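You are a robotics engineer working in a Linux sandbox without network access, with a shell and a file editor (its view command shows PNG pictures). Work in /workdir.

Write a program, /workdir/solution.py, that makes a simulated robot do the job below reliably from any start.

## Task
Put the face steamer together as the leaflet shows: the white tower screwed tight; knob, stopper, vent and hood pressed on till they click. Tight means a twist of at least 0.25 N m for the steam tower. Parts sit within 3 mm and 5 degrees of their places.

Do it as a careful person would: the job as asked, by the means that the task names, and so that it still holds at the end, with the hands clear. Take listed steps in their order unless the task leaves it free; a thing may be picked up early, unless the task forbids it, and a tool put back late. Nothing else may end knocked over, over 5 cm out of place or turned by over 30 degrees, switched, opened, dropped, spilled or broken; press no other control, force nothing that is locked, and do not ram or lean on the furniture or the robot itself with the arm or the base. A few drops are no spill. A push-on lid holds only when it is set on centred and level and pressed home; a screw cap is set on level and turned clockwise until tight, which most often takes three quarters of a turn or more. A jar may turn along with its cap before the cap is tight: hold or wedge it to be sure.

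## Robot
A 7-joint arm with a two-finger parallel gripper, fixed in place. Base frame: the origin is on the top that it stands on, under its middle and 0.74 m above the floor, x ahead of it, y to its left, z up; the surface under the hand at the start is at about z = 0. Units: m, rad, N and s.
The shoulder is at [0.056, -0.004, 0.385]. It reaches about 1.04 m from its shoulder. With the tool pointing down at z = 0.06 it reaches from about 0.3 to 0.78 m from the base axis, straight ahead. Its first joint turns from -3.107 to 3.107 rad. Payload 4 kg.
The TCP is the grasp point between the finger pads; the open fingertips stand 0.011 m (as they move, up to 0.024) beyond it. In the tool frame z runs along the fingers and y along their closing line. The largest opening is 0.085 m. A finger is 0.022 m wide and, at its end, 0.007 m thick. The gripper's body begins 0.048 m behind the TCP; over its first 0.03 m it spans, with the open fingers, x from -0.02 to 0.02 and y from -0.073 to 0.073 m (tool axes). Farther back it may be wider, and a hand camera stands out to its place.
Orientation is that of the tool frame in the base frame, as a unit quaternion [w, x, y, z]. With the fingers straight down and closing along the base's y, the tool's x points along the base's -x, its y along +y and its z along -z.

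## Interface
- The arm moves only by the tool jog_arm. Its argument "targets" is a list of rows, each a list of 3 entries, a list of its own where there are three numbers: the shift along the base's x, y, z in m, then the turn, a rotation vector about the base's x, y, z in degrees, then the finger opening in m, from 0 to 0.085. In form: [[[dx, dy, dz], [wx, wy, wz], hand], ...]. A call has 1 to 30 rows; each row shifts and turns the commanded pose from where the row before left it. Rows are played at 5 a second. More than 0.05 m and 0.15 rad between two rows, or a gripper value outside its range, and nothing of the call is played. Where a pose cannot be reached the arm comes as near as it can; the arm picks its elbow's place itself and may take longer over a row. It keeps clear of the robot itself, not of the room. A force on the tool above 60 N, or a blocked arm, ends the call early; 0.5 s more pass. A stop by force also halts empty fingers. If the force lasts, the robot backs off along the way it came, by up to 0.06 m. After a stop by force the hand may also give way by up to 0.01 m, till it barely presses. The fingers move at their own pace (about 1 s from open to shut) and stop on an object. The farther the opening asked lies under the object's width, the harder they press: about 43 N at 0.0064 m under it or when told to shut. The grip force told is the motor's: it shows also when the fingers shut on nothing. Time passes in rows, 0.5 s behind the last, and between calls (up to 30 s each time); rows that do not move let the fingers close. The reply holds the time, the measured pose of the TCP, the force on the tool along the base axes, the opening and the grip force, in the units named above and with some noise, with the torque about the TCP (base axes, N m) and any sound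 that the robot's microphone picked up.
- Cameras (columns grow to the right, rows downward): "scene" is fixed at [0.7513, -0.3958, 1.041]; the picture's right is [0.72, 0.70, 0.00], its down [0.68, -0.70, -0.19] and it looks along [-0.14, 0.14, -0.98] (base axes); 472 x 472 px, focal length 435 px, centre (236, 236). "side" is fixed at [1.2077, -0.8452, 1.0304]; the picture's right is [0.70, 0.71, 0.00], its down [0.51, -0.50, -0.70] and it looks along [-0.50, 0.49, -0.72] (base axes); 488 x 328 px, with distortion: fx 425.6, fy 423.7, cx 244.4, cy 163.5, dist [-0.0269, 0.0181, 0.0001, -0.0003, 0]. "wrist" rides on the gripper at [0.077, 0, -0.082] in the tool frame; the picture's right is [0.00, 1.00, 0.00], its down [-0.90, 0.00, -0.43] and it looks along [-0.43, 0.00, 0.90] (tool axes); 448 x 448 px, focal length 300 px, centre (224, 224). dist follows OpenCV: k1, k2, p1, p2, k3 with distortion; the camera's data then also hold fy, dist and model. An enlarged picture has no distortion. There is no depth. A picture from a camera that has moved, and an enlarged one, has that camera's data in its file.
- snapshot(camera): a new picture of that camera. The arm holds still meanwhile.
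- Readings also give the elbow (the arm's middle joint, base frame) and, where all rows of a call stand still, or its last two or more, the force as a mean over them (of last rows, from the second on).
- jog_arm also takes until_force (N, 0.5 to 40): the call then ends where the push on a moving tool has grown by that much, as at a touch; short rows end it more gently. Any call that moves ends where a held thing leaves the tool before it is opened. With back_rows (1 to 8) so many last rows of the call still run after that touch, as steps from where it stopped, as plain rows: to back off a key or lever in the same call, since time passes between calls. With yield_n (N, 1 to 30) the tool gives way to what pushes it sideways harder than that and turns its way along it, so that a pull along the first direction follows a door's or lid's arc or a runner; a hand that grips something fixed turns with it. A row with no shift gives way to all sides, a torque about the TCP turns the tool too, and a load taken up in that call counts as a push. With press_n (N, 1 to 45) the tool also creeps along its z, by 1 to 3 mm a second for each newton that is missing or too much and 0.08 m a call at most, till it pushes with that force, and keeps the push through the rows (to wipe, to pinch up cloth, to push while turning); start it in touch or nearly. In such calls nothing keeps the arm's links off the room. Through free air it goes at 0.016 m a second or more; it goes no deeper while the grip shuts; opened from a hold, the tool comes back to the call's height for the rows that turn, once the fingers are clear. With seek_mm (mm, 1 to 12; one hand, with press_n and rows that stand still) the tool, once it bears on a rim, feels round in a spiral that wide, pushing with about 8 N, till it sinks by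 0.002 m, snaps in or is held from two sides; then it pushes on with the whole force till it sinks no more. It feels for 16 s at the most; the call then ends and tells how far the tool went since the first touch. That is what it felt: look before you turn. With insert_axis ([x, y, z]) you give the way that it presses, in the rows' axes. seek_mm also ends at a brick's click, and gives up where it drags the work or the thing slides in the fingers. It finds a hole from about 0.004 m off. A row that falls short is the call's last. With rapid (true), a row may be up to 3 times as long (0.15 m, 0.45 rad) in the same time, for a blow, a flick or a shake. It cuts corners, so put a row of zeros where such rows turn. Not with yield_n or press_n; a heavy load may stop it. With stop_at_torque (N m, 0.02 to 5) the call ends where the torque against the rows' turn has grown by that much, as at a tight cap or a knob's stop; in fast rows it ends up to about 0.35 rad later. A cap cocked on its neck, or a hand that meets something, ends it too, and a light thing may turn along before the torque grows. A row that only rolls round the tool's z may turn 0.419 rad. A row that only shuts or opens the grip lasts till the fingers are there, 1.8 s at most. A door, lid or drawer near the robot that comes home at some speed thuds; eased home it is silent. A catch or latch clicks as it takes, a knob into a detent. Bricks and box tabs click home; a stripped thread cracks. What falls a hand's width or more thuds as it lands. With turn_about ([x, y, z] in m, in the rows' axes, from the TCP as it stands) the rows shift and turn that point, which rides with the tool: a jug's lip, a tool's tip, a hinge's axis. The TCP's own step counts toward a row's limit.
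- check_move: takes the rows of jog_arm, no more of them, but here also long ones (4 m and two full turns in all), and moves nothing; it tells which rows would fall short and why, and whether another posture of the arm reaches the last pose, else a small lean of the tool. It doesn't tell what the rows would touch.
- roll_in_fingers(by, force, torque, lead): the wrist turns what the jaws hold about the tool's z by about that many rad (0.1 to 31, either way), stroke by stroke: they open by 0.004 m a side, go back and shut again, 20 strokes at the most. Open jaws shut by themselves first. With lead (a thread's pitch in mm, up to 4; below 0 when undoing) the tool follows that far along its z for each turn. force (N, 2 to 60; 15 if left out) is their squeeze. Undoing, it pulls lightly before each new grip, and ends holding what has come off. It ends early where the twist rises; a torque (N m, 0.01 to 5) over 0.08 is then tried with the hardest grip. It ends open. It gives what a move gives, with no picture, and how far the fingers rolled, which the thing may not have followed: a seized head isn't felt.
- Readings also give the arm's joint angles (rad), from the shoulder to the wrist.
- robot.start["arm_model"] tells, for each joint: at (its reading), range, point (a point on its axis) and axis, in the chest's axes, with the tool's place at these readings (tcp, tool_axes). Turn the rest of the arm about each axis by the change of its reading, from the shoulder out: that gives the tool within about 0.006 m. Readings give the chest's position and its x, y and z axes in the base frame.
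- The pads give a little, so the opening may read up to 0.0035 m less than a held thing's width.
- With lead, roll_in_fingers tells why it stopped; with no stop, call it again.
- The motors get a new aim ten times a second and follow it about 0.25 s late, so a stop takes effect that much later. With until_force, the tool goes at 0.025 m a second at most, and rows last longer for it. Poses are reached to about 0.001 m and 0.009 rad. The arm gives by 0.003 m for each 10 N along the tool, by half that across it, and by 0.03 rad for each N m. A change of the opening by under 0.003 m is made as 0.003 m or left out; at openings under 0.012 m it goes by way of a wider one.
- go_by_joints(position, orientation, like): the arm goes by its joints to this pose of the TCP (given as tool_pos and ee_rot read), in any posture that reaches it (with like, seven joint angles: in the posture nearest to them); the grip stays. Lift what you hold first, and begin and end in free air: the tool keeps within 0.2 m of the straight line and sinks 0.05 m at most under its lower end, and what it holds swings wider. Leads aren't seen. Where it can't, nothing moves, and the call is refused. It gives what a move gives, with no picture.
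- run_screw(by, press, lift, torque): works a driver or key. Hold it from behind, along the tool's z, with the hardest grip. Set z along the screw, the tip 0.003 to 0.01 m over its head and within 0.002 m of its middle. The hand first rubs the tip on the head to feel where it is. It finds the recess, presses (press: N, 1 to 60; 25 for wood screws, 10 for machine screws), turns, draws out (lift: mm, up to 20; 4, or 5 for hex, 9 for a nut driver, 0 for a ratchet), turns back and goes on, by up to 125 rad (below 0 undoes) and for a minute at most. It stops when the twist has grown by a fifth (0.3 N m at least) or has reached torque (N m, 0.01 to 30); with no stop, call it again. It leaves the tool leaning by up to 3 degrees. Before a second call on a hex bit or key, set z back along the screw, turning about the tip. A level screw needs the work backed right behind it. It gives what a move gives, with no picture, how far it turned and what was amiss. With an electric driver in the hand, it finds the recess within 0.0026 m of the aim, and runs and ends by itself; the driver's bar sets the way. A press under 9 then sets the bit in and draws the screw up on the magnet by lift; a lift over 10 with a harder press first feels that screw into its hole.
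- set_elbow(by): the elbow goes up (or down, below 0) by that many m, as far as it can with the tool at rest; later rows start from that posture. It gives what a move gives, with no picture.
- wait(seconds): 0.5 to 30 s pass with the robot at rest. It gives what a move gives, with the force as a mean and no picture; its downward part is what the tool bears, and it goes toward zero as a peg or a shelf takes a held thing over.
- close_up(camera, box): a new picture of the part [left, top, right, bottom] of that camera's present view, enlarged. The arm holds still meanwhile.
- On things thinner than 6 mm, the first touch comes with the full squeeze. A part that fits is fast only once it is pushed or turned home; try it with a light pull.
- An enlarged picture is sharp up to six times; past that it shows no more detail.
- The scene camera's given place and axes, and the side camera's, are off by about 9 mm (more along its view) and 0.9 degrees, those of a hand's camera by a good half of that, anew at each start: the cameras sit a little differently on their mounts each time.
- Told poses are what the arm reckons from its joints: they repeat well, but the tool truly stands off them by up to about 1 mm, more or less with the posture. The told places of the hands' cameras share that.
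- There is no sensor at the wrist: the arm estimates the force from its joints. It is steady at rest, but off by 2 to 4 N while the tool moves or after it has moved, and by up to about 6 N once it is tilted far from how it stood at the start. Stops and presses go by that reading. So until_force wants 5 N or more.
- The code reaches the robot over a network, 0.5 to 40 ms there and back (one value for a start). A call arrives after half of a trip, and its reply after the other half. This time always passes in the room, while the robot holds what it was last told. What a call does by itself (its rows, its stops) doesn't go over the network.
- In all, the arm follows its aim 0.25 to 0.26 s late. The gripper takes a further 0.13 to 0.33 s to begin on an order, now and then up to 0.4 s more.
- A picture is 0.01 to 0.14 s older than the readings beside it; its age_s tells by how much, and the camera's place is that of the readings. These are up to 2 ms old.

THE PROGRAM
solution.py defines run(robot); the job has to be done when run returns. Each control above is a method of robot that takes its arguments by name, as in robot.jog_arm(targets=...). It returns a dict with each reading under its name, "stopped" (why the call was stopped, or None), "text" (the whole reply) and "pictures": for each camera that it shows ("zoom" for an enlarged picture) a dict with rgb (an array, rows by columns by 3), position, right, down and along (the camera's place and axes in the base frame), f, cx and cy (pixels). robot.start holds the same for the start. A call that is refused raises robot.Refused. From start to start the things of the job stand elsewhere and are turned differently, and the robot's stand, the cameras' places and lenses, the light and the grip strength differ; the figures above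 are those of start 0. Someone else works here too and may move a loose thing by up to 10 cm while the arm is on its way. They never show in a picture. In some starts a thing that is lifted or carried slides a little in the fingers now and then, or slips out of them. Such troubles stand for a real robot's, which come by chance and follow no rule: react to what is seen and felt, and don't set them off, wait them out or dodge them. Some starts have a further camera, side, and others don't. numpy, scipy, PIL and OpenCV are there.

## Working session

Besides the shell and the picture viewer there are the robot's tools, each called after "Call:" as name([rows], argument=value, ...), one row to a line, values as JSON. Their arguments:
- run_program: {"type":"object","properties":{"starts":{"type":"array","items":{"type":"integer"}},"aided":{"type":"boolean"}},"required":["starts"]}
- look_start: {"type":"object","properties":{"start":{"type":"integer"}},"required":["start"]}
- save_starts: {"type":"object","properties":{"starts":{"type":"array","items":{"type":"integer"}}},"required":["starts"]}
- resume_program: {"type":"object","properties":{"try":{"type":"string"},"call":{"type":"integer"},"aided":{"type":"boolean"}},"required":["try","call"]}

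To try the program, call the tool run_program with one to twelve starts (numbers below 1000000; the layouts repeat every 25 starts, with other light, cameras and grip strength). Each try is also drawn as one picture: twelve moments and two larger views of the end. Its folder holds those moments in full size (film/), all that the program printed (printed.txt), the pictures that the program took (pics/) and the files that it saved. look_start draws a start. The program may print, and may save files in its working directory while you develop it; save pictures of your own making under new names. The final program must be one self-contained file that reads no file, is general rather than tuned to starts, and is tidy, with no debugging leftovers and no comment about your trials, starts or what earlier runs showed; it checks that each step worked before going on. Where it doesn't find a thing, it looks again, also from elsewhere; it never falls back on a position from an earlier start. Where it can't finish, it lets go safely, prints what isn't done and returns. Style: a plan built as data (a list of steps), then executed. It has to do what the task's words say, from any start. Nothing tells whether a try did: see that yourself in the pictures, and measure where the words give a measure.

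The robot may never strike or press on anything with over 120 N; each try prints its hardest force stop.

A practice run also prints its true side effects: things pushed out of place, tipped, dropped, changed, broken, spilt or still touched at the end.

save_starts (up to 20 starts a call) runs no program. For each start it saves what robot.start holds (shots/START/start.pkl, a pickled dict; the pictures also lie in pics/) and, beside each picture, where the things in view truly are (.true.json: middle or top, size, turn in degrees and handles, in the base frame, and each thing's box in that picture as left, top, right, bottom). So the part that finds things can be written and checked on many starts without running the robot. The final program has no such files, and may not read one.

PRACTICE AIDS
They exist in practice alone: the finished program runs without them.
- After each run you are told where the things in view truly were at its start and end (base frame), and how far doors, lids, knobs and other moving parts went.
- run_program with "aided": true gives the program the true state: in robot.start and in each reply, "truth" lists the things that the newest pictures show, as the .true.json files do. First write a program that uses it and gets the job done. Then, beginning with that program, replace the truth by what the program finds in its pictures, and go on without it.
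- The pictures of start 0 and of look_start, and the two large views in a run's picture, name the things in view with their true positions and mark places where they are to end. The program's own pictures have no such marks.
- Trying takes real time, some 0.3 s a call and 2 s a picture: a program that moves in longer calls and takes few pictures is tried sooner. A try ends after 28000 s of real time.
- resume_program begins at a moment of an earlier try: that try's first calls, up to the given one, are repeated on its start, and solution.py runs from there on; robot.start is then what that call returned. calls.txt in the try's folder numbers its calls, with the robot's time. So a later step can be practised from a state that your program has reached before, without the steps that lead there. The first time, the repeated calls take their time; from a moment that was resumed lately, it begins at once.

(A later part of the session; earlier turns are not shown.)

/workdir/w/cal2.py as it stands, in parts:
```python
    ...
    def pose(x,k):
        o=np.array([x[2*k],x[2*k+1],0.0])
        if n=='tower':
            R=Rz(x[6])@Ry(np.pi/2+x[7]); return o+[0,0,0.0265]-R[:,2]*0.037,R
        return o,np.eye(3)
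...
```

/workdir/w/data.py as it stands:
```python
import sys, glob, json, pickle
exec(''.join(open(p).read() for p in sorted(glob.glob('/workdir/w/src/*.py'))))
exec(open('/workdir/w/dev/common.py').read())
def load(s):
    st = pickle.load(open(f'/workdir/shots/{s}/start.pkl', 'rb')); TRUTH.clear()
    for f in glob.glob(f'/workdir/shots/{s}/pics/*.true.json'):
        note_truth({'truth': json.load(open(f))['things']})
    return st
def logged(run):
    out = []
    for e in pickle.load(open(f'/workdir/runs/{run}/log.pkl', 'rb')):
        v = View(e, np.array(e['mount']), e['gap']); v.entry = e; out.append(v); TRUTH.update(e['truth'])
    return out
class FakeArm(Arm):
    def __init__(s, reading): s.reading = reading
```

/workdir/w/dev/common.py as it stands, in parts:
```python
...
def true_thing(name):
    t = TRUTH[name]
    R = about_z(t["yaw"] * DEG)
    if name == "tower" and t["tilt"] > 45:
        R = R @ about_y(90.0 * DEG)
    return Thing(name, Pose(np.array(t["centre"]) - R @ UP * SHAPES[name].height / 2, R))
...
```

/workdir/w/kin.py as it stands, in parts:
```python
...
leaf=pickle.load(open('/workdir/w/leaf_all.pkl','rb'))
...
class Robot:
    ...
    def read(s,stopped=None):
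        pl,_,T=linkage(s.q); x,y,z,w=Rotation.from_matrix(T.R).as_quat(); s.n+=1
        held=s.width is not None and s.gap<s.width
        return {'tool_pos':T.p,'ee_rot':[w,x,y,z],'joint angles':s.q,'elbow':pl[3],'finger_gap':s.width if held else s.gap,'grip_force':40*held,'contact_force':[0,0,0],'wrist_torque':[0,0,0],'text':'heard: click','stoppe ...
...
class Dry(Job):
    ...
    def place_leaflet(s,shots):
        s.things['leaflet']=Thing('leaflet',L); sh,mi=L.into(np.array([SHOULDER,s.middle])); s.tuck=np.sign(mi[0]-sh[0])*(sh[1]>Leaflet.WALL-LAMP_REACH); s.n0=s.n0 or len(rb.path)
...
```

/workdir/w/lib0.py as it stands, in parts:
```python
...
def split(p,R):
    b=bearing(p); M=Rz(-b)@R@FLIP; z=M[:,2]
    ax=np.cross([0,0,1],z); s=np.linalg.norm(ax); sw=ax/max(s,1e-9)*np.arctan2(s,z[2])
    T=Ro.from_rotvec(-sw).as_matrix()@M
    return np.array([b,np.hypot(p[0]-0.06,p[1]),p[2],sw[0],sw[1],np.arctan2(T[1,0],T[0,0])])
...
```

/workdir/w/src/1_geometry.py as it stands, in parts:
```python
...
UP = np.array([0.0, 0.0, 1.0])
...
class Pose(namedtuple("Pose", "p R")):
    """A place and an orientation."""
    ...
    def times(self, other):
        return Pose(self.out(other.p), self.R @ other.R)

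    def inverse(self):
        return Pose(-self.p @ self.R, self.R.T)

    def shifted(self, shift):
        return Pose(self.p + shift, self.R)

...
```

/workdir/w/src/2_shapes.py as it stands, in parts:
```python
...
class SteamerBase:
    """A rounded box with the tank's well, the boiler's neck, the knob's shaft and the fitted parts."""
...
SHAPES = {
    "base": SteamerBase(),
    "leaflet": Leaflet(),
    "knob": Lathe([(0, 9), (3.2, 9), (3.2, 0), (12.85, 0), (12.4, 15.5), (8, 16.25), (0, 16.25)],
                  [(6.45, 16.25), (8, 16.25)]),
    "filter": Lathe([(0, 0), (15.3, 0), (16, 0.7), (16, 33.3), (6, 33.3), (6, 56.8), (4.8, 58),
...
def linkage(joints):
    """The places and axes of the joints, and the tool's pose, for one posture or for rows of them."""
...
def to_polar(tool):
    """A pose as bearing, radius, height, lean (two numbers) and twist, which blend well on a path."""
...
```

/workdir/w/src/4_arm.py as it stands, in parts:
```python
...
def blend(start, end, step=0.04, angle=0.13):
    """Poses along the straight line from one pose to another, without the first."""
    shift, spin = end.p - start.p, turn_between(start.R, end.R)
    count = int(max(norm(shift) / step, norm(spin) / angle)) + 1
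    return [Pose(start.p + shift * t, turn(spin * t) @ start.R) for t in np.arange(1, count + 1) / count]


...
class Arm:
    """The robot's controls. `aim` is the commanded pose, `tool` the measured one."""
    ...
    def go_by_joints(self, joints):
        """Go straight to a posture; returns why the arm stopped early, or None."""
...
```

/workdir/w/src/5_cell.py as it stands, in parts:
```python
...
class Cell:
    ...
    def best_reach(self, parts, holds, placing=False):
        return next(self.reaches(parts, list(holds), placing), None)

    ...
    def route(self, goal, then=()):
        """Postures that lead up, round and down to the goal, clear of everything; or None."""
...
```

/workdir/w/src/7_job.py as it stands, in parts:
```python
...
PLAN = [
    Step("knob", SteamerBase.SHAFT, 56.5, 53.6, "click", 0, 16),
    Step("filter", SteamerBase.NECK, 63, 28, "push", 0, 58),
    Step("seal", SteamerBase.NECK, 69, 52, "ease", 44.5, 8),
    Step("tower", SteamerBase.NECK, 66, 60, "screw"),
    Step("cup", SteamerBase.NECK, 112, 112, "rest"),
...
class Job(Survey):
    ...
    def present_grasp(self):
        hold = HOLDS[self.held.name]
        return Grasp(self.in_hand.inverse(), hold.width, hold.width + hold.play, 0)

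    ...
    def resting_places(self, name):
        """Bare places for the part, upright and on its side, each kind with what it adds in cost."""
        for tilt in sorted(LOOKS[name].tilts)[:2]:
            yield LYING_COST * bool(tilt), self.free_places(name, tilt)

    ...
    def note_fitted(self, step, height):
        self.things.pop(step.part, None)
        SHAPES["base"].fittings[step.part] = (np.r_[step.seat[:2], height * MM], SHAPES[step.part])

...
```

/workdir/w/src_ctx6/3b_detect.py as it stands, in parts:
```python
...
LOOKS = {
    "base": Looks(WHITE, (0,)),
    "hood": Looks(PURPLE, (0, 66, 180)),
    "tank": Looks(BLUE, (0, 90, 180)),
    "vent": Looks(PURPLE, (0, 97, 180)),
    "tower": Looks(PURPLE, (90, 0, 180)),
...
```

```bash
cd /workdir; cat w/kin.py; cat w/kinall.sh; cat w/src/6_survey.py
```

```text
"""kin.py mode starts...: kinematic dry run; mode 0 = as laid out, n>0 = parts tipped at random (seed n)"""
exec(open('/workdir/w/data.py').read())
import time, io
leaf=pickle.load(open('/workdir/w/leaf_all.pkl','rb'))
def swing(joints):
    elbow, wrist = linkage(joints)[0][[3, 5]] - SHOULDER
    right = unit(np.cross(wrist, UP))
    return np.arctan2(elbow @ right, elbow @ np.cross(right, unit(wrist)))
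def tag():
    f=sys._getframe(2); names=[]; part=''
    while f:
        if f.f_code.co_name not in ('follow','call','move','go','<module>','assemble','fetch','go_by_joints'): names.append(f.f_code.co_name)
        if f.f_code.co_name=='assemble': part=f.f_locals['step'].part
        f=f.f_back
    return part+':'+'/'.join(names[::-1])
class Robot:
    class Refused(Exception): pass
    def __init__(s,st):
        s.start=st; s.q=np.array(st['joint angles']); s.T=linkage(s.q)[2]; s.gap=0.085; s.path=[]; s.tags=[]; s.n=s.hops=0; s.job=None; s.width=None; s.t=0
        st.update(s.read())
    def read(s,stopped=None):
        pl,_,T=linkage(s.q); x,y,z,w=Rotation.from_matrix(T.R).as_quat(); s.n+=1
        held=s.width is not None and s.gap<s.width
        return {'tool_pos':T.p,'ee_rot':[w,x,y,z],'joint angles':s.q,'elbow':pl[3],'finger_gap':s.width if held else s.gap,'grip_force':40*held,'contact_force':[0,0,0],'wrist_torque':[0,0,0],'text':'heard: click','stopped':stopped}
    def jog_arm(s,targets,**o):
        for d,w,g in targets:
            assert norm(d)<=0.05 and norm(w)*DEG<=0.15
            T=Pose(s.T.p+d,turn(np.array(w)*DEG)@s.T.R); s.gap=g
            if 'until_force' in o and s.job.held and T.times(s.job.in_hand).out(s.job.held.shape.skin)[:,2].min()<-0.0015: s.T=linkage(s.q)[2]; return s.read('touch')
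            s.T=T; s.q=next(foresee(s.q,[s.T])); s.path.append(s.q); s.tags.append(tag())
        if 'press_n' in o: s.T=linkage(s.q)[2]
        return s.read()
    def go_by_joints(s,position,orientation,like):
        like=np.array(like); s.T=linkage(like)[2]; assert norm(s.T.p-position)<1e-6
        q=next(foresee(like-0.12*np.eye(7)[2]*like[2],[s.T])); t=tag()+'*'
        for x in np.linspace(s.q,q,int(abs(q-s.q).max()/0.1)+2)[1:]: s.path.append(x); s.tags.append(t)
        s.t+=0.6+abs(q-s.q).max()/0.37; s.q=q; s.hops+=1; return s.read()
    def snapshot(s,camera): return s.start
class Dry(Job):
    log=None
    def scan(s,thorough=()): pass
    def look(s,*a): s.carried()
    def find(s,name,*a):
        if name in s.lost: s.lost.discard(name); s.log.append('refind')
        return s.things[name]
    def sight(s,*a): return True
    def fit_in_hand(s,pose,view): return 1,pose
    def check_hold(s): pass
    def sight_seat(s,step): pass
    def see_on_seat(s,step): return s.seated(step,step.home)
    def place_leaflet(s,shots):
        s.things['leaflet']=Thing('leaflet',L); sh,mi=L.into(np.array([SHOULDER,s.middle])); s.tuck=np.sign(mi[0]-sh[0])*(sh[1]>Leaflet.WALL-LAMP_REACH); s.n0=s.n0 or len(rb.path)
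    def calibrate(s):
        target=s.things['base'].pose.p+UP*0.05; s.k0=0
        for heading,lean in CALIBRATION_VIEWS:
            tool=s.first_in_reach(viewpoint(target,share*heading*DEG,(lean+more)*DEG,0.23) for more in (0,12,-12,24,-24) for share in (1,0.7))
            if tool is not None: s.travel(tool); s.k0+=1
    def pick(s,reach):
        s.arm.robot.width=HOLDS[reach.part.name].width; s.log.append(f"{reach.part.name[:4]}{reach.part.tilt/DEG:.0f}:{reach.cost:.1f}/{np.arccos(-reach.tool.R[2,2])/DEG:.0f}" if reach.part.tilt>0.1 or reach.cost>2 else '')
        super().pick(reach)
    def let_go(s): super().let_go(); s.arm.robot.width=None
    def screw(s,step): s.arm.robot.width=HOLDS['tower'].width; s.k=0; super().screw(step); s.arm.robot.width=None
    def twist(s,tools): s.arm.follow(tools); s.k+=1; s.log.append(f'tw{len(tools)}'*(s.k==1)); return s.k==5
mode=int(sys.argv[1])
for st_no in map(int,sys.argv[2:]):
    t0=time.process_time(); st=load(st_no); SHAPES['base']=SteamerBase(); rb=Robot(st); job=rb.job=Dry(Arm(rb)); job.log=[]; job.n0=0
    job.things={n:true_thing(n) for n in LOOKS}; job.things['base'].pose=Pose(job.things['base'].pose.p*[1,1,0],job.things['base'].pose.R)
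    L=Pose(*leaf[st_no]); job.lost=set(); job.calibrated=True; job.seen_at=[t.centre for t in job.things.values()]
    rng=np.random.default_rng(mode*100+st_no)
    for n in LOOKS if mode else ():
        if n!='base':
            for _ in range(50):
                t=resting(n,job.things[n].centre*[1,1,0]+rng.normal(size=3)*[0.03,0.03,0],rng.choice(LOOKS[n].tilts)*DEG,rng.uniform(0,7))
                if job.distance(t.skin,(n,),table=False).min()>0.01 and Thing('leaflet',L).distance(t.skin).min()>0.01: job.things[n]=t; break
    out=io.StringIO(); sh=L.into(SHOULDER)
    with contextlib.redirect_stdout(out):
        job.look_round(); n0=job.n0
        for n in LOOKS:
            tool=job.vantage(job.things[n].centre*[1,1,0],0)
            if tool is None: print('no vantage',n)
            else: job.travel(tool)
        ATTEMPTS=3
        for step in PLAN:
            try: job.assemble(step)
            except Setback as e:
                job.held=None; rb.width=None; job.note_fitted(step,step.home)
    P=np.array(rb.path); worst=[]
    # rod: 0.33 ahead of the shoulder where the robot is by the wall, else anywhere near its usual place
    xs=[sh[0]+0.33,sh[0]+0.4,sh[0]-0.3] if job.tuck else [-0.26,-0.2,-0.14]
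    rod=np.vstack([[x,y,0.685+max(0,-0.26-y)] for x in xs for y in np.arange(-0.42,0.11,0.02)]); rod=L.out(rod)
    for q in P:
        a,b,c=linkage(q)[0][1::2]; pts=np.vstack([np.linspace(a,b,8),np.linspace(b,c,12)]); worst.append(min(norm(pts[:,None]-rod).min(),Leaflet.WALL-L.into(pts)[:,1].max())-0.052)
    sw=np.array([swing(q) for q in P])/DEG; ex=np.abs(P)-[3.054,2.199,3.054,2.53,3.054,2.042,3.054]
    print(st_no,'tuck',job.tuck,'cal',job.k0,'calls',rb.n,'hops',rb.hops,'%.0fs'%rb.t,'lamp %.0f/%.0f/%.0f'%(worst[0]*1000,min(worst[8:n0])*1000,min(worst[n0:])*1000),'sw %.0f..%.0f'%(sw[n0:].min(),sw[n0:].max()),'lim %.2f'%ex.max(),'cpu %.0f'%(time.process_time()-t0),' '.join(filter(None,job.log)),[l for l in out.getvalue().split('\n') if l and 'in place' not in l] or '',flush=True)
    i,j=np.unravel_index(ex.argmax(),ex.shape); k=n0+int(np.argmin(worst[n0:]))
    if ex.max()>-0.02: print('   lim',i,'joint',j+1,rb.tags[i],P[i].round(2),'polar',to_polar(linkage(P[i])[2]).round(2),'sw',sw[i].round())
    if worst[k]<0.01: print('   lamp',k,rb.tags[k],P[k].round(2),'polar',to_polar(linkage(P[k])[2]).round(2),'sw',sw[k].round())
#!/bin/bash
cd /workdir
timeout 560 python3 w/kin.py $1 0 1 2 3 4 5 6 7 8 9 > /tmp/k0.txt 2>&1 &
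timeout 560 python3 w/kin.py $1 10 11 12 13 14 15 16 17 18 19 > /tmp/k1.txt 2>&1
wait; cat /tmp/k0.txt /tmp/k1.txt | cut -c1-${2:-330}


# ------------------------------------------------------------------------------------- finding things

DRAWN_IN = (0.27, 0.285)  # a radius and height at which the arm can turn, whatever stands where
CALIBRATION_VIEWS = ((-130, 0), (-65, 0), (0, 25), (0, -10), (65, 0), (130, 0))
MOUNT_SPREAD = np.repeat([0.006, 0.012], 3)
MOVE_LIMIT = 0.13  # how far away a thing is looked for first when it has left its place


class Survey(Cell):
    """Finding the things and keeping track of them. `lost` names those whose place is not known."""

    def __init__(self, arm):
        super().__init__(arm)
        self.lost, self.seen_at = set(LOOKS), []
        self.look_alikes = {name: [] for name in LOOKS}
        self.calibrated = False

    @property
    def free(self):
        """How a fit may move a thing; till the camera is calibrated, its height is unsure too."""
        return ON_TABLE if self.calibrated else ROUGH

    def look(self, at=None, size=None):
        self.carried()
        return self.arm.look("wrist", at, size)

    def present(self, *names):
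        return self.others(*self.lost, *names)

    def loose(self):
        """The names of the things that should stand on the table, apart from the leaflet."""
        return [name for name in LOOKS if name not in SHAPES["base"].fittings
                and not (self.held and self.held.name == name) and (self.calibrated or name == "base")]

    def masks(self, name):
        """The corners of the known things, which hide the table where this one is looked for."""
        bodies = [thing.skin for thing in self.present(name)]
        if name != "base" and "base" not in self.lost:
            base = self.things["base"]
            bodies += [base.pose.out(place + fitting.skin) for place, fitting in base.shape.fittings.values()]
        return bodies

    def scan(self, thorough=()):
        """Take a picture, check the things that should show in it, and look for the others."""
        view = self.look()
        for name in [name for name in self.loose() if name in self.lost or not self.track(name, view)]:
            self.spot(name, view, name in thorough)
        return view

    def track(self, name, view):
        """Whether a picture shows a thing at its place; if it should but doesn't, the thing is lost."""
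        thing, others = self.things[name], self.present(name)
        trial = Thing(name, thing.pose)
        refine(trial, [view], others, ON_TABLE, COARSE)
        edges, share = edge_match(trial, view, others)
        edges *= edges > 0.6 or colour_match(trial, view, others) > 0.35
        if share > 0.45 and norm(thing.centre - view.eye.p) < 0.42:
            if edges > 0.4:
                thing.pose = trial.pose
            elif edges < 0.27:
                self.lost.add(name)
        return share > 0.15 and edges > 0.4

    def spot(self, name, view, thorough):
        """Look for a thing in a picture, and note its pose if an enlarged picture bears it out."""
        last, looks, hand = self.things.get(name), LOOKS[name], self.arm.bodies("wrist")
        count = {GREY: 8, WHITE: 4}.get(looks.paint, 3)
        places = hints(view, name, view.uncovered(self.masks(name) + hand), self.middle, count)
        if thorough and name != "base" and "base" not in self.lost:  # it may have fallen on the base
            base = self.things["base"]
            top = (1 - view.uncovered([base.skin])) * view.uncovered(hand)
            places += [place for place in hints(view, name, top, base.pose.out(UP * base.shape.NECK), count)
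                       if base.distance(place[None] - UP * 0.005) < 0]
        if name not in self.lost:
            places = [place for place in places if norm((place - last.centre)[:2]) < MOVE_LIMIT]
        tilts = looks.tilts if thorough else [round(last.tilt / DEG) if last else looks.tilts[0]]
        tried, known = [], [] if thorough else self.look_alikes[name]
        for score, thing in candidates(view, name, places, tilts, self.present(name), self.free):
            if score < (0.28 if name in self.lost else 0.42) or len(tried) > 1 + thorough:
                return
            if all(norm(thing.centre - place) > 0.008 for place in tried + known):
                tried.append(thing.centre)
                if self.confirm(thing):
                    self.things[name] = thing
                    self.lost.discard(name)
                    self.seen_at.append(thing.centre)
                    return

    def confirm(self, thing):
        """Fit a thing's pose in an enlarged picture; returns whether it is that thing."""
        view, others = self.look(thing.centre, 1.3 * thing.shape.size), self.present(thing.name)
        refine(thing, [view], others, self.free, COARSE + FINE)
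        edges, share = edge_match(thing, view, others)
        if edges < 0.4 and share > 0.6:
            self.look_alikes[thing.name].append(thing.centre)
        needed = (0.6 if LOOKS[thing.name].paint == GREY else 0.5) + 0.25 * (1 - share)
        return edges > needed and share > 0.5

    def vantage(self, target, turned):
        """A pose from which the camera sees a place, best on the side given by `turned`; or None."""
        tools = [(heading, viewpoint(target, heading, lean, 0.29)) for heading, lean in itertools.product(
            np.arange(-150, 151, 30) * DEG, np.array([0, 15, -12, -25, 30, 45, 60]) * DEG)]
        tools.sort(key=lambda entry: self.strain(entry[1]) + 0.4 * abs(entry[0] - turned))
        return self.first_in_reach(self.above_all(tool) for _, tool in tools)

    def first_in_reach(self, tools):
        return next((tool for tool in tools if self.strain(tool) < np.inf
                     and self.room_in_transit(tool) > 0.02 and self.route(tool)), None)

    def places_for(self, name):
        """Where to look for a thing: round its last place, where the scene camera hints, everywhere."""
        last = self.things.get(name)
        if last:
            yield last.centre * [1, 1, 0]
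        for _ in range(2):
            view, robot = self.arm.look("scene"), self.arm.bodies("scene")
            self.align(view, robot)
            yield from hints(view, name, view.uncovered(self.masks(name) + robot), self.middle, 4)
        grid = self.middle + level_grid(0.5, 0.5, 0.1).reshape(-1, 3)
        grid = grid[(norm(grid - self.middle) < 0.55) & (self.distance(grid + UP * 0.01, table=False) > 0)]
        yield from sorted(grid, key=lambda place: norm(place - (last.centre if last else self.middle)))

    def find(self, name, rounds=((False, 0.0), (True, 1.5))):
        """A thing at its present place; it is looked for if it is lost."""
        for thorough, turned in rounds if name in self.lost else ():
            views, thorough = [], thorough or name in self.things
            for place in self.places_for(name):
                if not any(view.shows(view.project(place), 70) and norm(view.eye.p - place) < 0.38
                           and not view.behind_hand(place[None])[0] for view in views):
                    tool = self.vantage(place, turned)
                    if tool is not None:
                        self.travel(tool)
                        views.append(self.scan([name] * thorough))
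                    if name not in self.lost:
                        return self.things[name]
        if name in self.lost:
            raise Setback(f"the {name} can't be found")
        return self.things[name]

    def look_round(self):
        """Draw the hand in, facing the work, and find the leaflet and the things from there."""
        arm, scene = self.arm, self.arm.look("scene")
        self.middle = scene.at_height(scene.middle, 0)
        shots = [(scene, arm.bodies("scene"))]
        side, _, _, _, _, twist = to_polar(arm.tool)
        arm.move(blend(arm.aim, from_polar([side, *DRAWN_IN, 0, 0, twist]), 0.025))
        twists = np.linspace(1, -1, 4) * np.copysign(2.1, arm.joints[6])
        self.travel(from_polar([bearing(self.middle), *DRAWN_IN, 0, 0, twists[0]]))
        for twist in twists:
            self.travel(from_polar([bearing(self.middle), 0.38, 0.27, 0, -20 * DEG, twist]))
            shots.append((self.scan() if "base" in self.lost else self.look(), arm.bodies("wrist")))
        shots.append((arm.look("scene"), arm.bodies("scene")))
        if "base" in self.lost:
            self.place_leaflet(shots)
        self.find("base")
        self.place_leaflet(shots)
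        self.calibrate()
        for name in self.loose():
            with contextlib.suppress(Setback):
                self.find(name)
        self.place_leaflet(shots)

    def align(self, view, robot):
        """Set the scene camera's place right by the known things that the robot doesn't hide."""
        clear = view.uncovered(robot)
        shifts = [shift for thing in self.present("leaflet") if view.read(clear, thing.skin).mean() > 0.7
                  for _, shift in best_shifts(thing, view, [], 0.045, 0.003, count=1)]
        if shifts:
            view.mount[:3] -= np.median(shifts, 0) @ view.told.R

    def place_leaflet(self, shots):
        """Find the leaflet in these pictures, the first and last of them from the scene camera."""
        views, things = [view for view, _ in shots], self.present("leaflet")
        self.align(*shots[0])
        self.align(*shots[-1])
        signs = [leaflet_signs(view, view.uncovered(bodies + [thing.skin for thing in things]))
                 for view, bodies in shots]
        self.things["leaflet"] = find_leaflet(views, signs, self.middle)
        shoulder, middle = self.things["leaflet"].pose.into(np.array([SHOULDER, self.middle]))
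        self.tuck = np.sign(middle[0] - shoulder[0]) * (shoulder[1] > Leaflet.WALL - LAMP_REACH)

    def calibrate(self):
        """Find how the hand's camera really sits, from pictures of the base from several sides."""
        for _ in range(4):
            base, views = self.find("base"), []
            target = base.pose.p * [1, 1, 0] + UP * 0.05
            for heading, lean in CALIBRATION_VIEWS:
                tool = self.first_in_reach(
                    viewpoint(target, share * heading * DEG, (lean + more) * DEG, 0.23)
                    for more in (0, 12, -12, 24, -24) for share in (1, 0.7))
                if tool is not None:
                    self.travel(tool)
                    views.append(self.look(target, 0.125))
            base.pose = Pose(target * [1, 1, 0], base.pose.R)
            refine(base, views, [], ON_TABLE, (0.004, 0.004) + COARSE + FINE, MOUNT_SPREAD)
            self.calibrated = len(views) > 2 and all(edge_match(base, view, [])[0] > 0.5 for view in views)
            if self.calibrated:
                return
            self.arm.mounts["wrist"][:] = 0
            self.lost.add("base")
        raise Setback("the hand's camera can't be calibrated")
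```

```bash
cd /workdir; cat w/data.py; cat > /tmp/rep6.py <<'E'
src=open('/workdir/w/kin.py').read().split("mode=int(sys.argv[1])")[0]
exec(src)
st=load(6); SHAPES['base']=SteamerBase(); st['joint angles']=[-0.35,1.13,-0.56,2.46,1.46,1.5,2.68]
rb=Robot(st); job=rb.job=Dry(Arm(rb)); job.log=[]; job.n0=1
job.things={n:true_thing(n) for n in LOOKS}; job.things['base'].pose=Pose(job.things['base'].pose.p*[1,1,0],job.things['base'].pose.R)
L=Pose(*leaf[6]); job.lost=set(); job.calibrated=True; job.seen_at=[t.centre for t in job.things.values()]; job.middle=np.mean(job.seen_at,0)
job.place_leaflet([])
for s in PLAN[:3]: job.note_fitted(s,s.home)
tw=job.things['tower']; print(tw.pose.p, job.tuck)
tool=job.arm.tool.shifted(UP*(0.0325-job.arm.tool.p[2]))
job.held=tw; job.in_hand=tool.inverse().times(tw.pose); print(job.in_hand.p)
ways=[(reach.cost+toll,reach) for toll,places in job.resting_places('tower') for reach in [job.best_reach(places,[job.present_grasp()],placing=True)] if reach]
for c,r in ways:
    print(c,r.part.tilt,r.tool.p,to_polar(r.over).round(2))
    way=job.route(r.over,blend(r.over,r.tool,0.05))
    for q in way: print(q.round(3).tolist(),linkage(q)[2].p.round(3),to_polar(linkage(q)[2]).round(2))
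E
python3 /tmp/rep6.py
```

```text
import sys, glob, json, pickle
exec(''.join(open(p).read() for p in sorted(glob.glob('/workdir/w/src/*.py'))))
exec(open('/workdir/w/dev/common.py').read())
def load(s):
    st = pickle.load(open(f'/workdir/shots/{s}/start.pkl', 'rb')); TRUTH.clear()
    for f in glob.glob(f'/workdir/shots/{s}/pics/*.true.json'):
        note_truth({'truth': json.load(open(f))['things']})
    return st
def logged(run):
    out = []
    for e in pickle.load(open(f'/workdir/runs/{run}/log.pkl', 'rb')):
        v = View(e, np.array(e['mount']), e['gap']); v.entry = e; out.append(v); TRUTH.update(e['truth'])
    return out
class FakeArm(Arm):
    def __init__(s, reading): s.reading = reading
[ 0.23404889 -0.28790094  0.027     ] 1.0
[0.01967863 0.00461489 0.04523142]
0.5456610078146065 0.0 [ 0.29199924 -0.42632465  0.04902925] [-1.07  0.49  0.16 -0.01  0.52  0.02]
[-0.35, 1.13, -0.56, 2.46, 1.46, 1.5, 2.68] [ 0.25  -0.241  0.155] [-0.9   0.31  0.15 -0.83 -0.65 -0.92]
[-0.987, 0.816, -0.754, 2.242, 1.394, 1.16, -2.411] [ 0.27  -0.3    0.155] [-0.96  0.37  0.16 -0.55 -0.26 -0.61]
[-1.28, 0.851, -0.719, 1.75, 0.843, 1.127, -1.163] [ 0.284 -0.362  0.156] [-1.02  0.43  0.16 -0.28  0.13 -0.3 ]
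[-1.304, 1.136, -0.583, 1.037, 0.436, 1.617, -0.276] [ 0.292 -0.426  0.156] [-1.07  0.49  0.16 -0.01  0.52  0.02]
5.2956098889669745 1.5707963267948966 [ 0.28367811 -0.41107789  0.0323    ] [-1.07  0.51  0.14 -0.   -1.05 -0.01]
[-0.35, 1.13, -0.56, 2.46, 1.46, 1.5, 2.68] [ 0.25  -0.241  0.155] [-0.9   0.31  0.15 -0.83 -0.65 -0.92]
[-0.389, 0.977, -0.642, 2.49, 1.367, 1.511, 2.796] [ 0.25  -0.241  0.2  ] [-0.9   0.31  0.2  -0.83 -0.65 -0.92]
[0.351, 1.048, 0.831, 2.226, 1.224, 0.376, -2.854] [ 0.325 -0.337  0.2  ] [-0.9   0.43  0.2  -0.83 -0.65 -0.92]
[0.198, 1.177, 0.975, 1.889, 0.63, 0.305, -2.138] [ 0.4   -0.432  0.2  ] [-0.9   0.55  0.2  -0.83 -0.65 -0.92]
[0.027, 1.087, 1.046, 2.213, 0.181, -0.447, -1.276] [ 0.363 -0.459  0.2  ] [-0.99  0.55  0.2  -0.41 -0.85 -0.47]
[-0.484, 1.052, 0.827, 2.403, 0.271, -1.245, -0.758] [ 0.323 -0.483  0.2  ] [-1.07  0.55  0.2  -0.   -1.05 -0.01]
[-0.899, 0.867, 0.228, 2.49, 0.066, -1.255, -0.196] [ 0.31  -0.459  0.2  ] [-1.07  0.52  0.2  -0.   -1.05 -0.01]
[-1.214, 1.109, -0.182, 2.49, -0.032, -1.498, 0.16] [ 0.303 -0.446  0.139] [-1.07  0.51  0.14 -0.   -1.05 -0.01]
```

```bash
cd /workdir; cp solution.py /tmp/solution_dev.py; cat w/src/1_geometry.py w/src/2_shapes.py w/src/3_vision.py w/src/4_arm.py > solution.py; cat >> solution.py <<'E'
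def run(robot):
    def go(q, like=True):
        q=np.array(q); goal=linkage(q)[2]; x,y,z,w=Rotation.from_matrix(goal.R).as_quat().tolist()
        try:
            r=robot.go_by_joints(position=goal.p.tolist(),orientation=[w,x,y,z],**(dict(like=q.tolist()) if like else {}))
            print('ok',q.tolist(),'->',r['joint angles'],r['time_s'],r['stopped']); return True
        except robot.Refused as e:
            print('REFUSED',q.tolist(),e); return False
    q0=[-0.35, 1.13, -0.56, 2.46, 1.46, 1.5, 2.68]
    print(robot.start['joint angles'])
    tests=[[-0.987, 0.816, -0.754, 2.242, 1.394, 1.16, -2.411],
           [-0.987, 0.816, -0.754, 2.242, 1.394, 1.16, 2.68],
           [-0.987, 0.816, -0.754, 2.242, 1.394, 1.16, 0.2],
           [-0.987, 0.816, -0.754, 2.242, 1.394, 1.16, -1.5],
           [-0.35, 1.13, -0.56, 2.46, 1.46, 1.5, -2.4],
           [-0.76,0.85,-0.67,2.2,1.61,1.16,-2.36],
           ]
    for t in tests:
        if go(t): go(q0)
    go(tests[0],False)
E
```

```text
(no output)
```

Call:
resume_program(try="034_start6", call=279, aided=true)

```text
start 6: the program ran to its end; ended at 392 s after 8 calls; force stops 0; side effects: steamer tower is still touched; picture: runs/035_start6/film.png
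truly, at the start (base frame, m): steamer base middle [0.614, -0.312, 0.036], turned -166.0 degrees; scale filter middle [0.329, -0.192, 0.029], turned -75.0 degrees; teal boiler seal middle [0.231, -0.441, 0.004], turned 33.0 degrees; aroma cup middle [0.317, -0.113, 0.015], turned 126.0 degrees; lemon scent wick middle [0.43, -0.391, 0.018], turned 52.0 degrees; blue water tank middle [0.411, -0.255, 0.046], turned -12.0 degrees; timer knob middle [0.462, -0.119, 0.008], turned 153.0 degrees; steam tower middle [0.243, -0.252, 0.027], turned 76.0 degrees; purple steam vent middle [0.668, -0.13, 0.018], turned -158.0 degrees; steam hood middle [0.871, -0.221, 0.033], turned -142.0 degrees; tank stopper middle [0.554, -0.131, 0.01], turned 9.0 degrees; steamer leaflet middle [0.642, 0.104, 0.133], turned -1.0 degrees
truly, at the end (base frame, m): steamer base middle [0.614, -0.312, 0.036], turned -166.0 degrees; scale filter middle [0.657, -0.31, 0.057], turned -59.0 degrees; teal boiler seal middle [0.657, -0.31, 0.056], turned 79.0 degrees; aroma cup middle [0.317, -0.113, 0.015], turned 126.0 degrees; lemon scent wick middle [0.43, -0.391, 0.018], turned 52.0 degrees; blue water tank middle [0.411, -0.255, 0.046], turned -12.0 degrees; timer knob middle [0.597, -0.278, 0.062], turned 154.0 degrees; steam tower middle [0.248, -0.253, 0.149], turned 143.0 degrees; purple steam vent middle [0.668, -0.13, 0.018], turned -158.0 degrees; steam hood middle [0.871, -0.221, 0.033], turned -142.0 degrees; tank stopper middle [0.554, -0.131, 0.01], turned 9.0 degrees; fineness ring middle [-0.065, -0.272, 0.006], turned 0.0 degrees; red spindle cap middle [-0.08, -0.112, 0.008], turned 0.0 degrees; mill crank middle [-0.118, -0.187, 0.012], turned 0.0 degrees; flanged bush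 middle [-0.145, -0.302, 0.009], turned 0.0 degrees; crank knob middle [-0.155, -0.102, 0.019], turned 0.0 degrees
[-0.353, 1.134, -0.564, 2.461, 1.456, 1.501, 2.683]
REFUSED [-0.987, 0.816, -0.754, 2.242, 1.394, 1.16, -2.411] it found no way there; nothing moved
ok [-0.987, 0.816, -0.754, 2.242, 1.394, 1.16, 2.68] -> [-0.99, 0.843, -0.757, 2.22, 1.407, 1.176, 2.681] 389.2 None
ok [-0.35, 1.13, -0.56, 2.46, 1.46, 1.5, 2.68] -> [-0.333, 1.133, -0.527, 2.445, 1.473, 1.475, 2.688] 391.5 None
REFUSED [-0.987, 0.816, -0.754, 2.242, 1.394, 1.16, 0.2] it found no way there; nothing moved
REFUSED [-0.987, 0.816, -0.754, 2.242, 1.394, 1.16, -1.5] it found no way there; nothing moved
REFUSED [-0.35, 1.13, -0.56, 2.46, 1.46, 1.5, -2.4] it found no way there; nothing moved
REFUSED [-0.76, 0.85, -0.67, 2.2, 1.61, 1.16, -2.36] it found no way there; nothing moved
REFUSED [-0.987, 0.816, -0.754, 2.242, 1.394, 1.16, -2.411] it found no way there; nothing moved
```

```bash
cd /workdir; cat w/src/1_geometry.py w/src/2_shapes.py w/src/3_vision.py w/src/4_arm.py > solution.py; cat >> solution.py <<'E'
def run(robot):
    def go(q, like=True):
        q=np.array(q); goal=linkage(q)[2]; x,y,z,w=Rotation.from_matrix(goal.R).as_quat().tolist()
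        try:
            r=robot.go_by_joints(position=goal.p.tolist(),orientation=[w,x,y,z],**(dict(like=q.tolist()) if like else {}))
            print('ok',q.round(2).tolist(),'->',r['joint angles'][-1],r['time_s'],r['stopped']); return True
        except robot.Refused as e:
            print('REFUSED',q.round(2).tolist()); return False
    q0=[-0.35, 1.13, -0.56, 2.46, 1.46, 1.5, 2.68]
    print(robot.start['joint angles'], robot.start['finger_gap'])
    for q7 in (2.0,1.5,1.0,0.5,0,-0.5,-1.5,-2.4):
        if go(q0[:6]+[q7]): go(q0)
    print('steps')
    for q7 in (2.0,1.3,0.6,-0.1,-0.8,-1.5,-2.4):
        go(q0[:6]+[q7])
E
```

```text
(no output)
```

Call:
resume_program(try="034_start6", call=279, aided=false)

```text
start 6: the program ran to its end; ended at 431 s after 18 calls; force stops 0; side effects: steamer tower is still touched; picture: runs/036_start6/film.png
truly, at the start (base frame, m): steamer base middle [0.614, -0.312, 0.036], turned -166.0 degrees; scale filter middle [0.329, -0.192, 0.029], turned -75.0 degrees; teal boiler seal middle [0.231, -0.441, 0.004], turned 33.0 degrees; aroma cup middle [0.317, -0.113, 0.015], turned 126.0 degrees; lemon scent wick middle [0.43, -0.391, 0.018], turned 52.0 degrees; blue water tank middle [0.411, -0.255, 0.046], turned -12.0 degrees; timer knob middle [0.462, -0.119, 0.008], turned 153.0 degrees; steam tower middle [0.243, -0.252, 0.027], turned 76.0 degrees; purple steam vent middle [0.668, -0.13, 0.018], turned -158.0 degrees; steam hood middle [0.871, -0.221, 0.033], turned -142.0 degrees; tank stopper middle [0.554, -0.131, 0.01], turned 9.0 degrees; steamer leaflet middle [0.642, 0.104, 0.133], turned -1.0 degrees
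truly, at the end (base frame, m): steamer base middle [0.614, -0.312, 0.036], turned -166.0 degrees; scale filter middle [0.657, -0.31, 0.057], turned -59.0 degrees; teal boiler seal middle [0.657, -0.31, 0.056], turned 79.0 degrees; aroma cup middle [0.317, -0.113, 0.015], turned 126.0 degrees; lemon scent wick middle [0.43, -0.391, 0.018], turned 52.0 degrees; blue water tank middle [0.411, -0.255, 0.046], turned -12.0 degrees; timer knob middle [0.597, -0.278, 0.062], turned 154.0 degrees; steam tower middle [0.249, -0.253, 0.149], turned 6.0 degrees; purple steam vent middle [0.668, -0.13, 0.018], turned -158.0 degrees; steam hood middle [0.871, -0.221, 0.033], turned -142.0 degrees; tank stopper middle [0.554, -0.131, 0.01], turned 9.0 degrees; fineness ring middle [-0.065, -0.272, 0.006], turned 0.0 degrees; red spindle cap middle [-0.08, -0.112, 0.008], turned 0.0 degrees; mill crank middle [-0.118, -0.187, 0.012], turned 0.0 degrees; flanged bush middle [-0.145, -0.302, 0.009], turned 0.0 degrees; crank knob middle [-0.155, -0.102, 0.019], turned 0.0 degrees
[-0.353, 1.134, -0.564, 2.461, 1.456, 1.501, 2.683] 0.0529
ok [-0.35, 1.13, -0.56, 2.46, 1.46, 1.5, 2.0] -> 2.012 389.5 None
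ok [-0.35, 1.13, -0.56, 2.46, 1.46, 1.5, 2.68] -> 2.684 392.1 None
ok [-0.35, 1.13, -0.56, 2.46, 1.46, 1.5, 1.5] -> 1.508 396.2 None
ok [-0.35, 1.13, -0.56, 2.46, 1.46, 1.5, 2.68] -> 2.681 400.3 None
ok [-0.35, 1.13, -0.56, 2.46, 1.46, 1.5, 1.0] -> 0.998 405.9 None
ok [-0.35, 1.13, -0.56, 2.46, 1.46, 1.5, 2.68] -> 2.684 411.4 None
REFUSED [-0.35, 1.13, -0.56, 2.46, 1.46, 1.5, 0.5]
REFUSED [-0.35, 1.13, -0.56, 2.46, 1.46, 1.5, 0.0]
REFUSED [-0.35, 1.13, -0.56, 2.46, 1.46, 1.5, -0.5]
REFUSED [-0.35, 1.13, -0.56, 2.46, 1.46, 1.5, -1.5]
REFUSED [-0.35, 1.13, -0.56, 2.46, 1.46, 1.5, -2.4]
steps
ok [-0.35, 1.13, -0.56, 2.46, 1.46, 1.5, 2.0] -> 2.012 414.2 None
ok [-0.35, 1.13, -0.56, 2.46, 1.46, 1.5, 1.3] -> 1.307 416.9 None
ok [-0.35, 1.13, -0.56, 2.46, 1.46, 1.5, 0.6] -> 0.6 419.6 None
ok [-0.35, 1.13, -0.56, 2.46, 1.46, 1.5, -0.1] -> -0.091 422.3 None
ok [-0.35, 1.13, -0.56, 2.46, 1.46, 1.5, -0.8] -> -0.785 425.1 None
ok [-0.35, 1.13, -0.56, 2.46, 1.46, 1.5, -1.5] -> -1.501 427.8 None
ok [-0.35, 1.13, -0.56, 2.46, 1.46, 1.5, -2.4] -> -2.388 431.1 None
```

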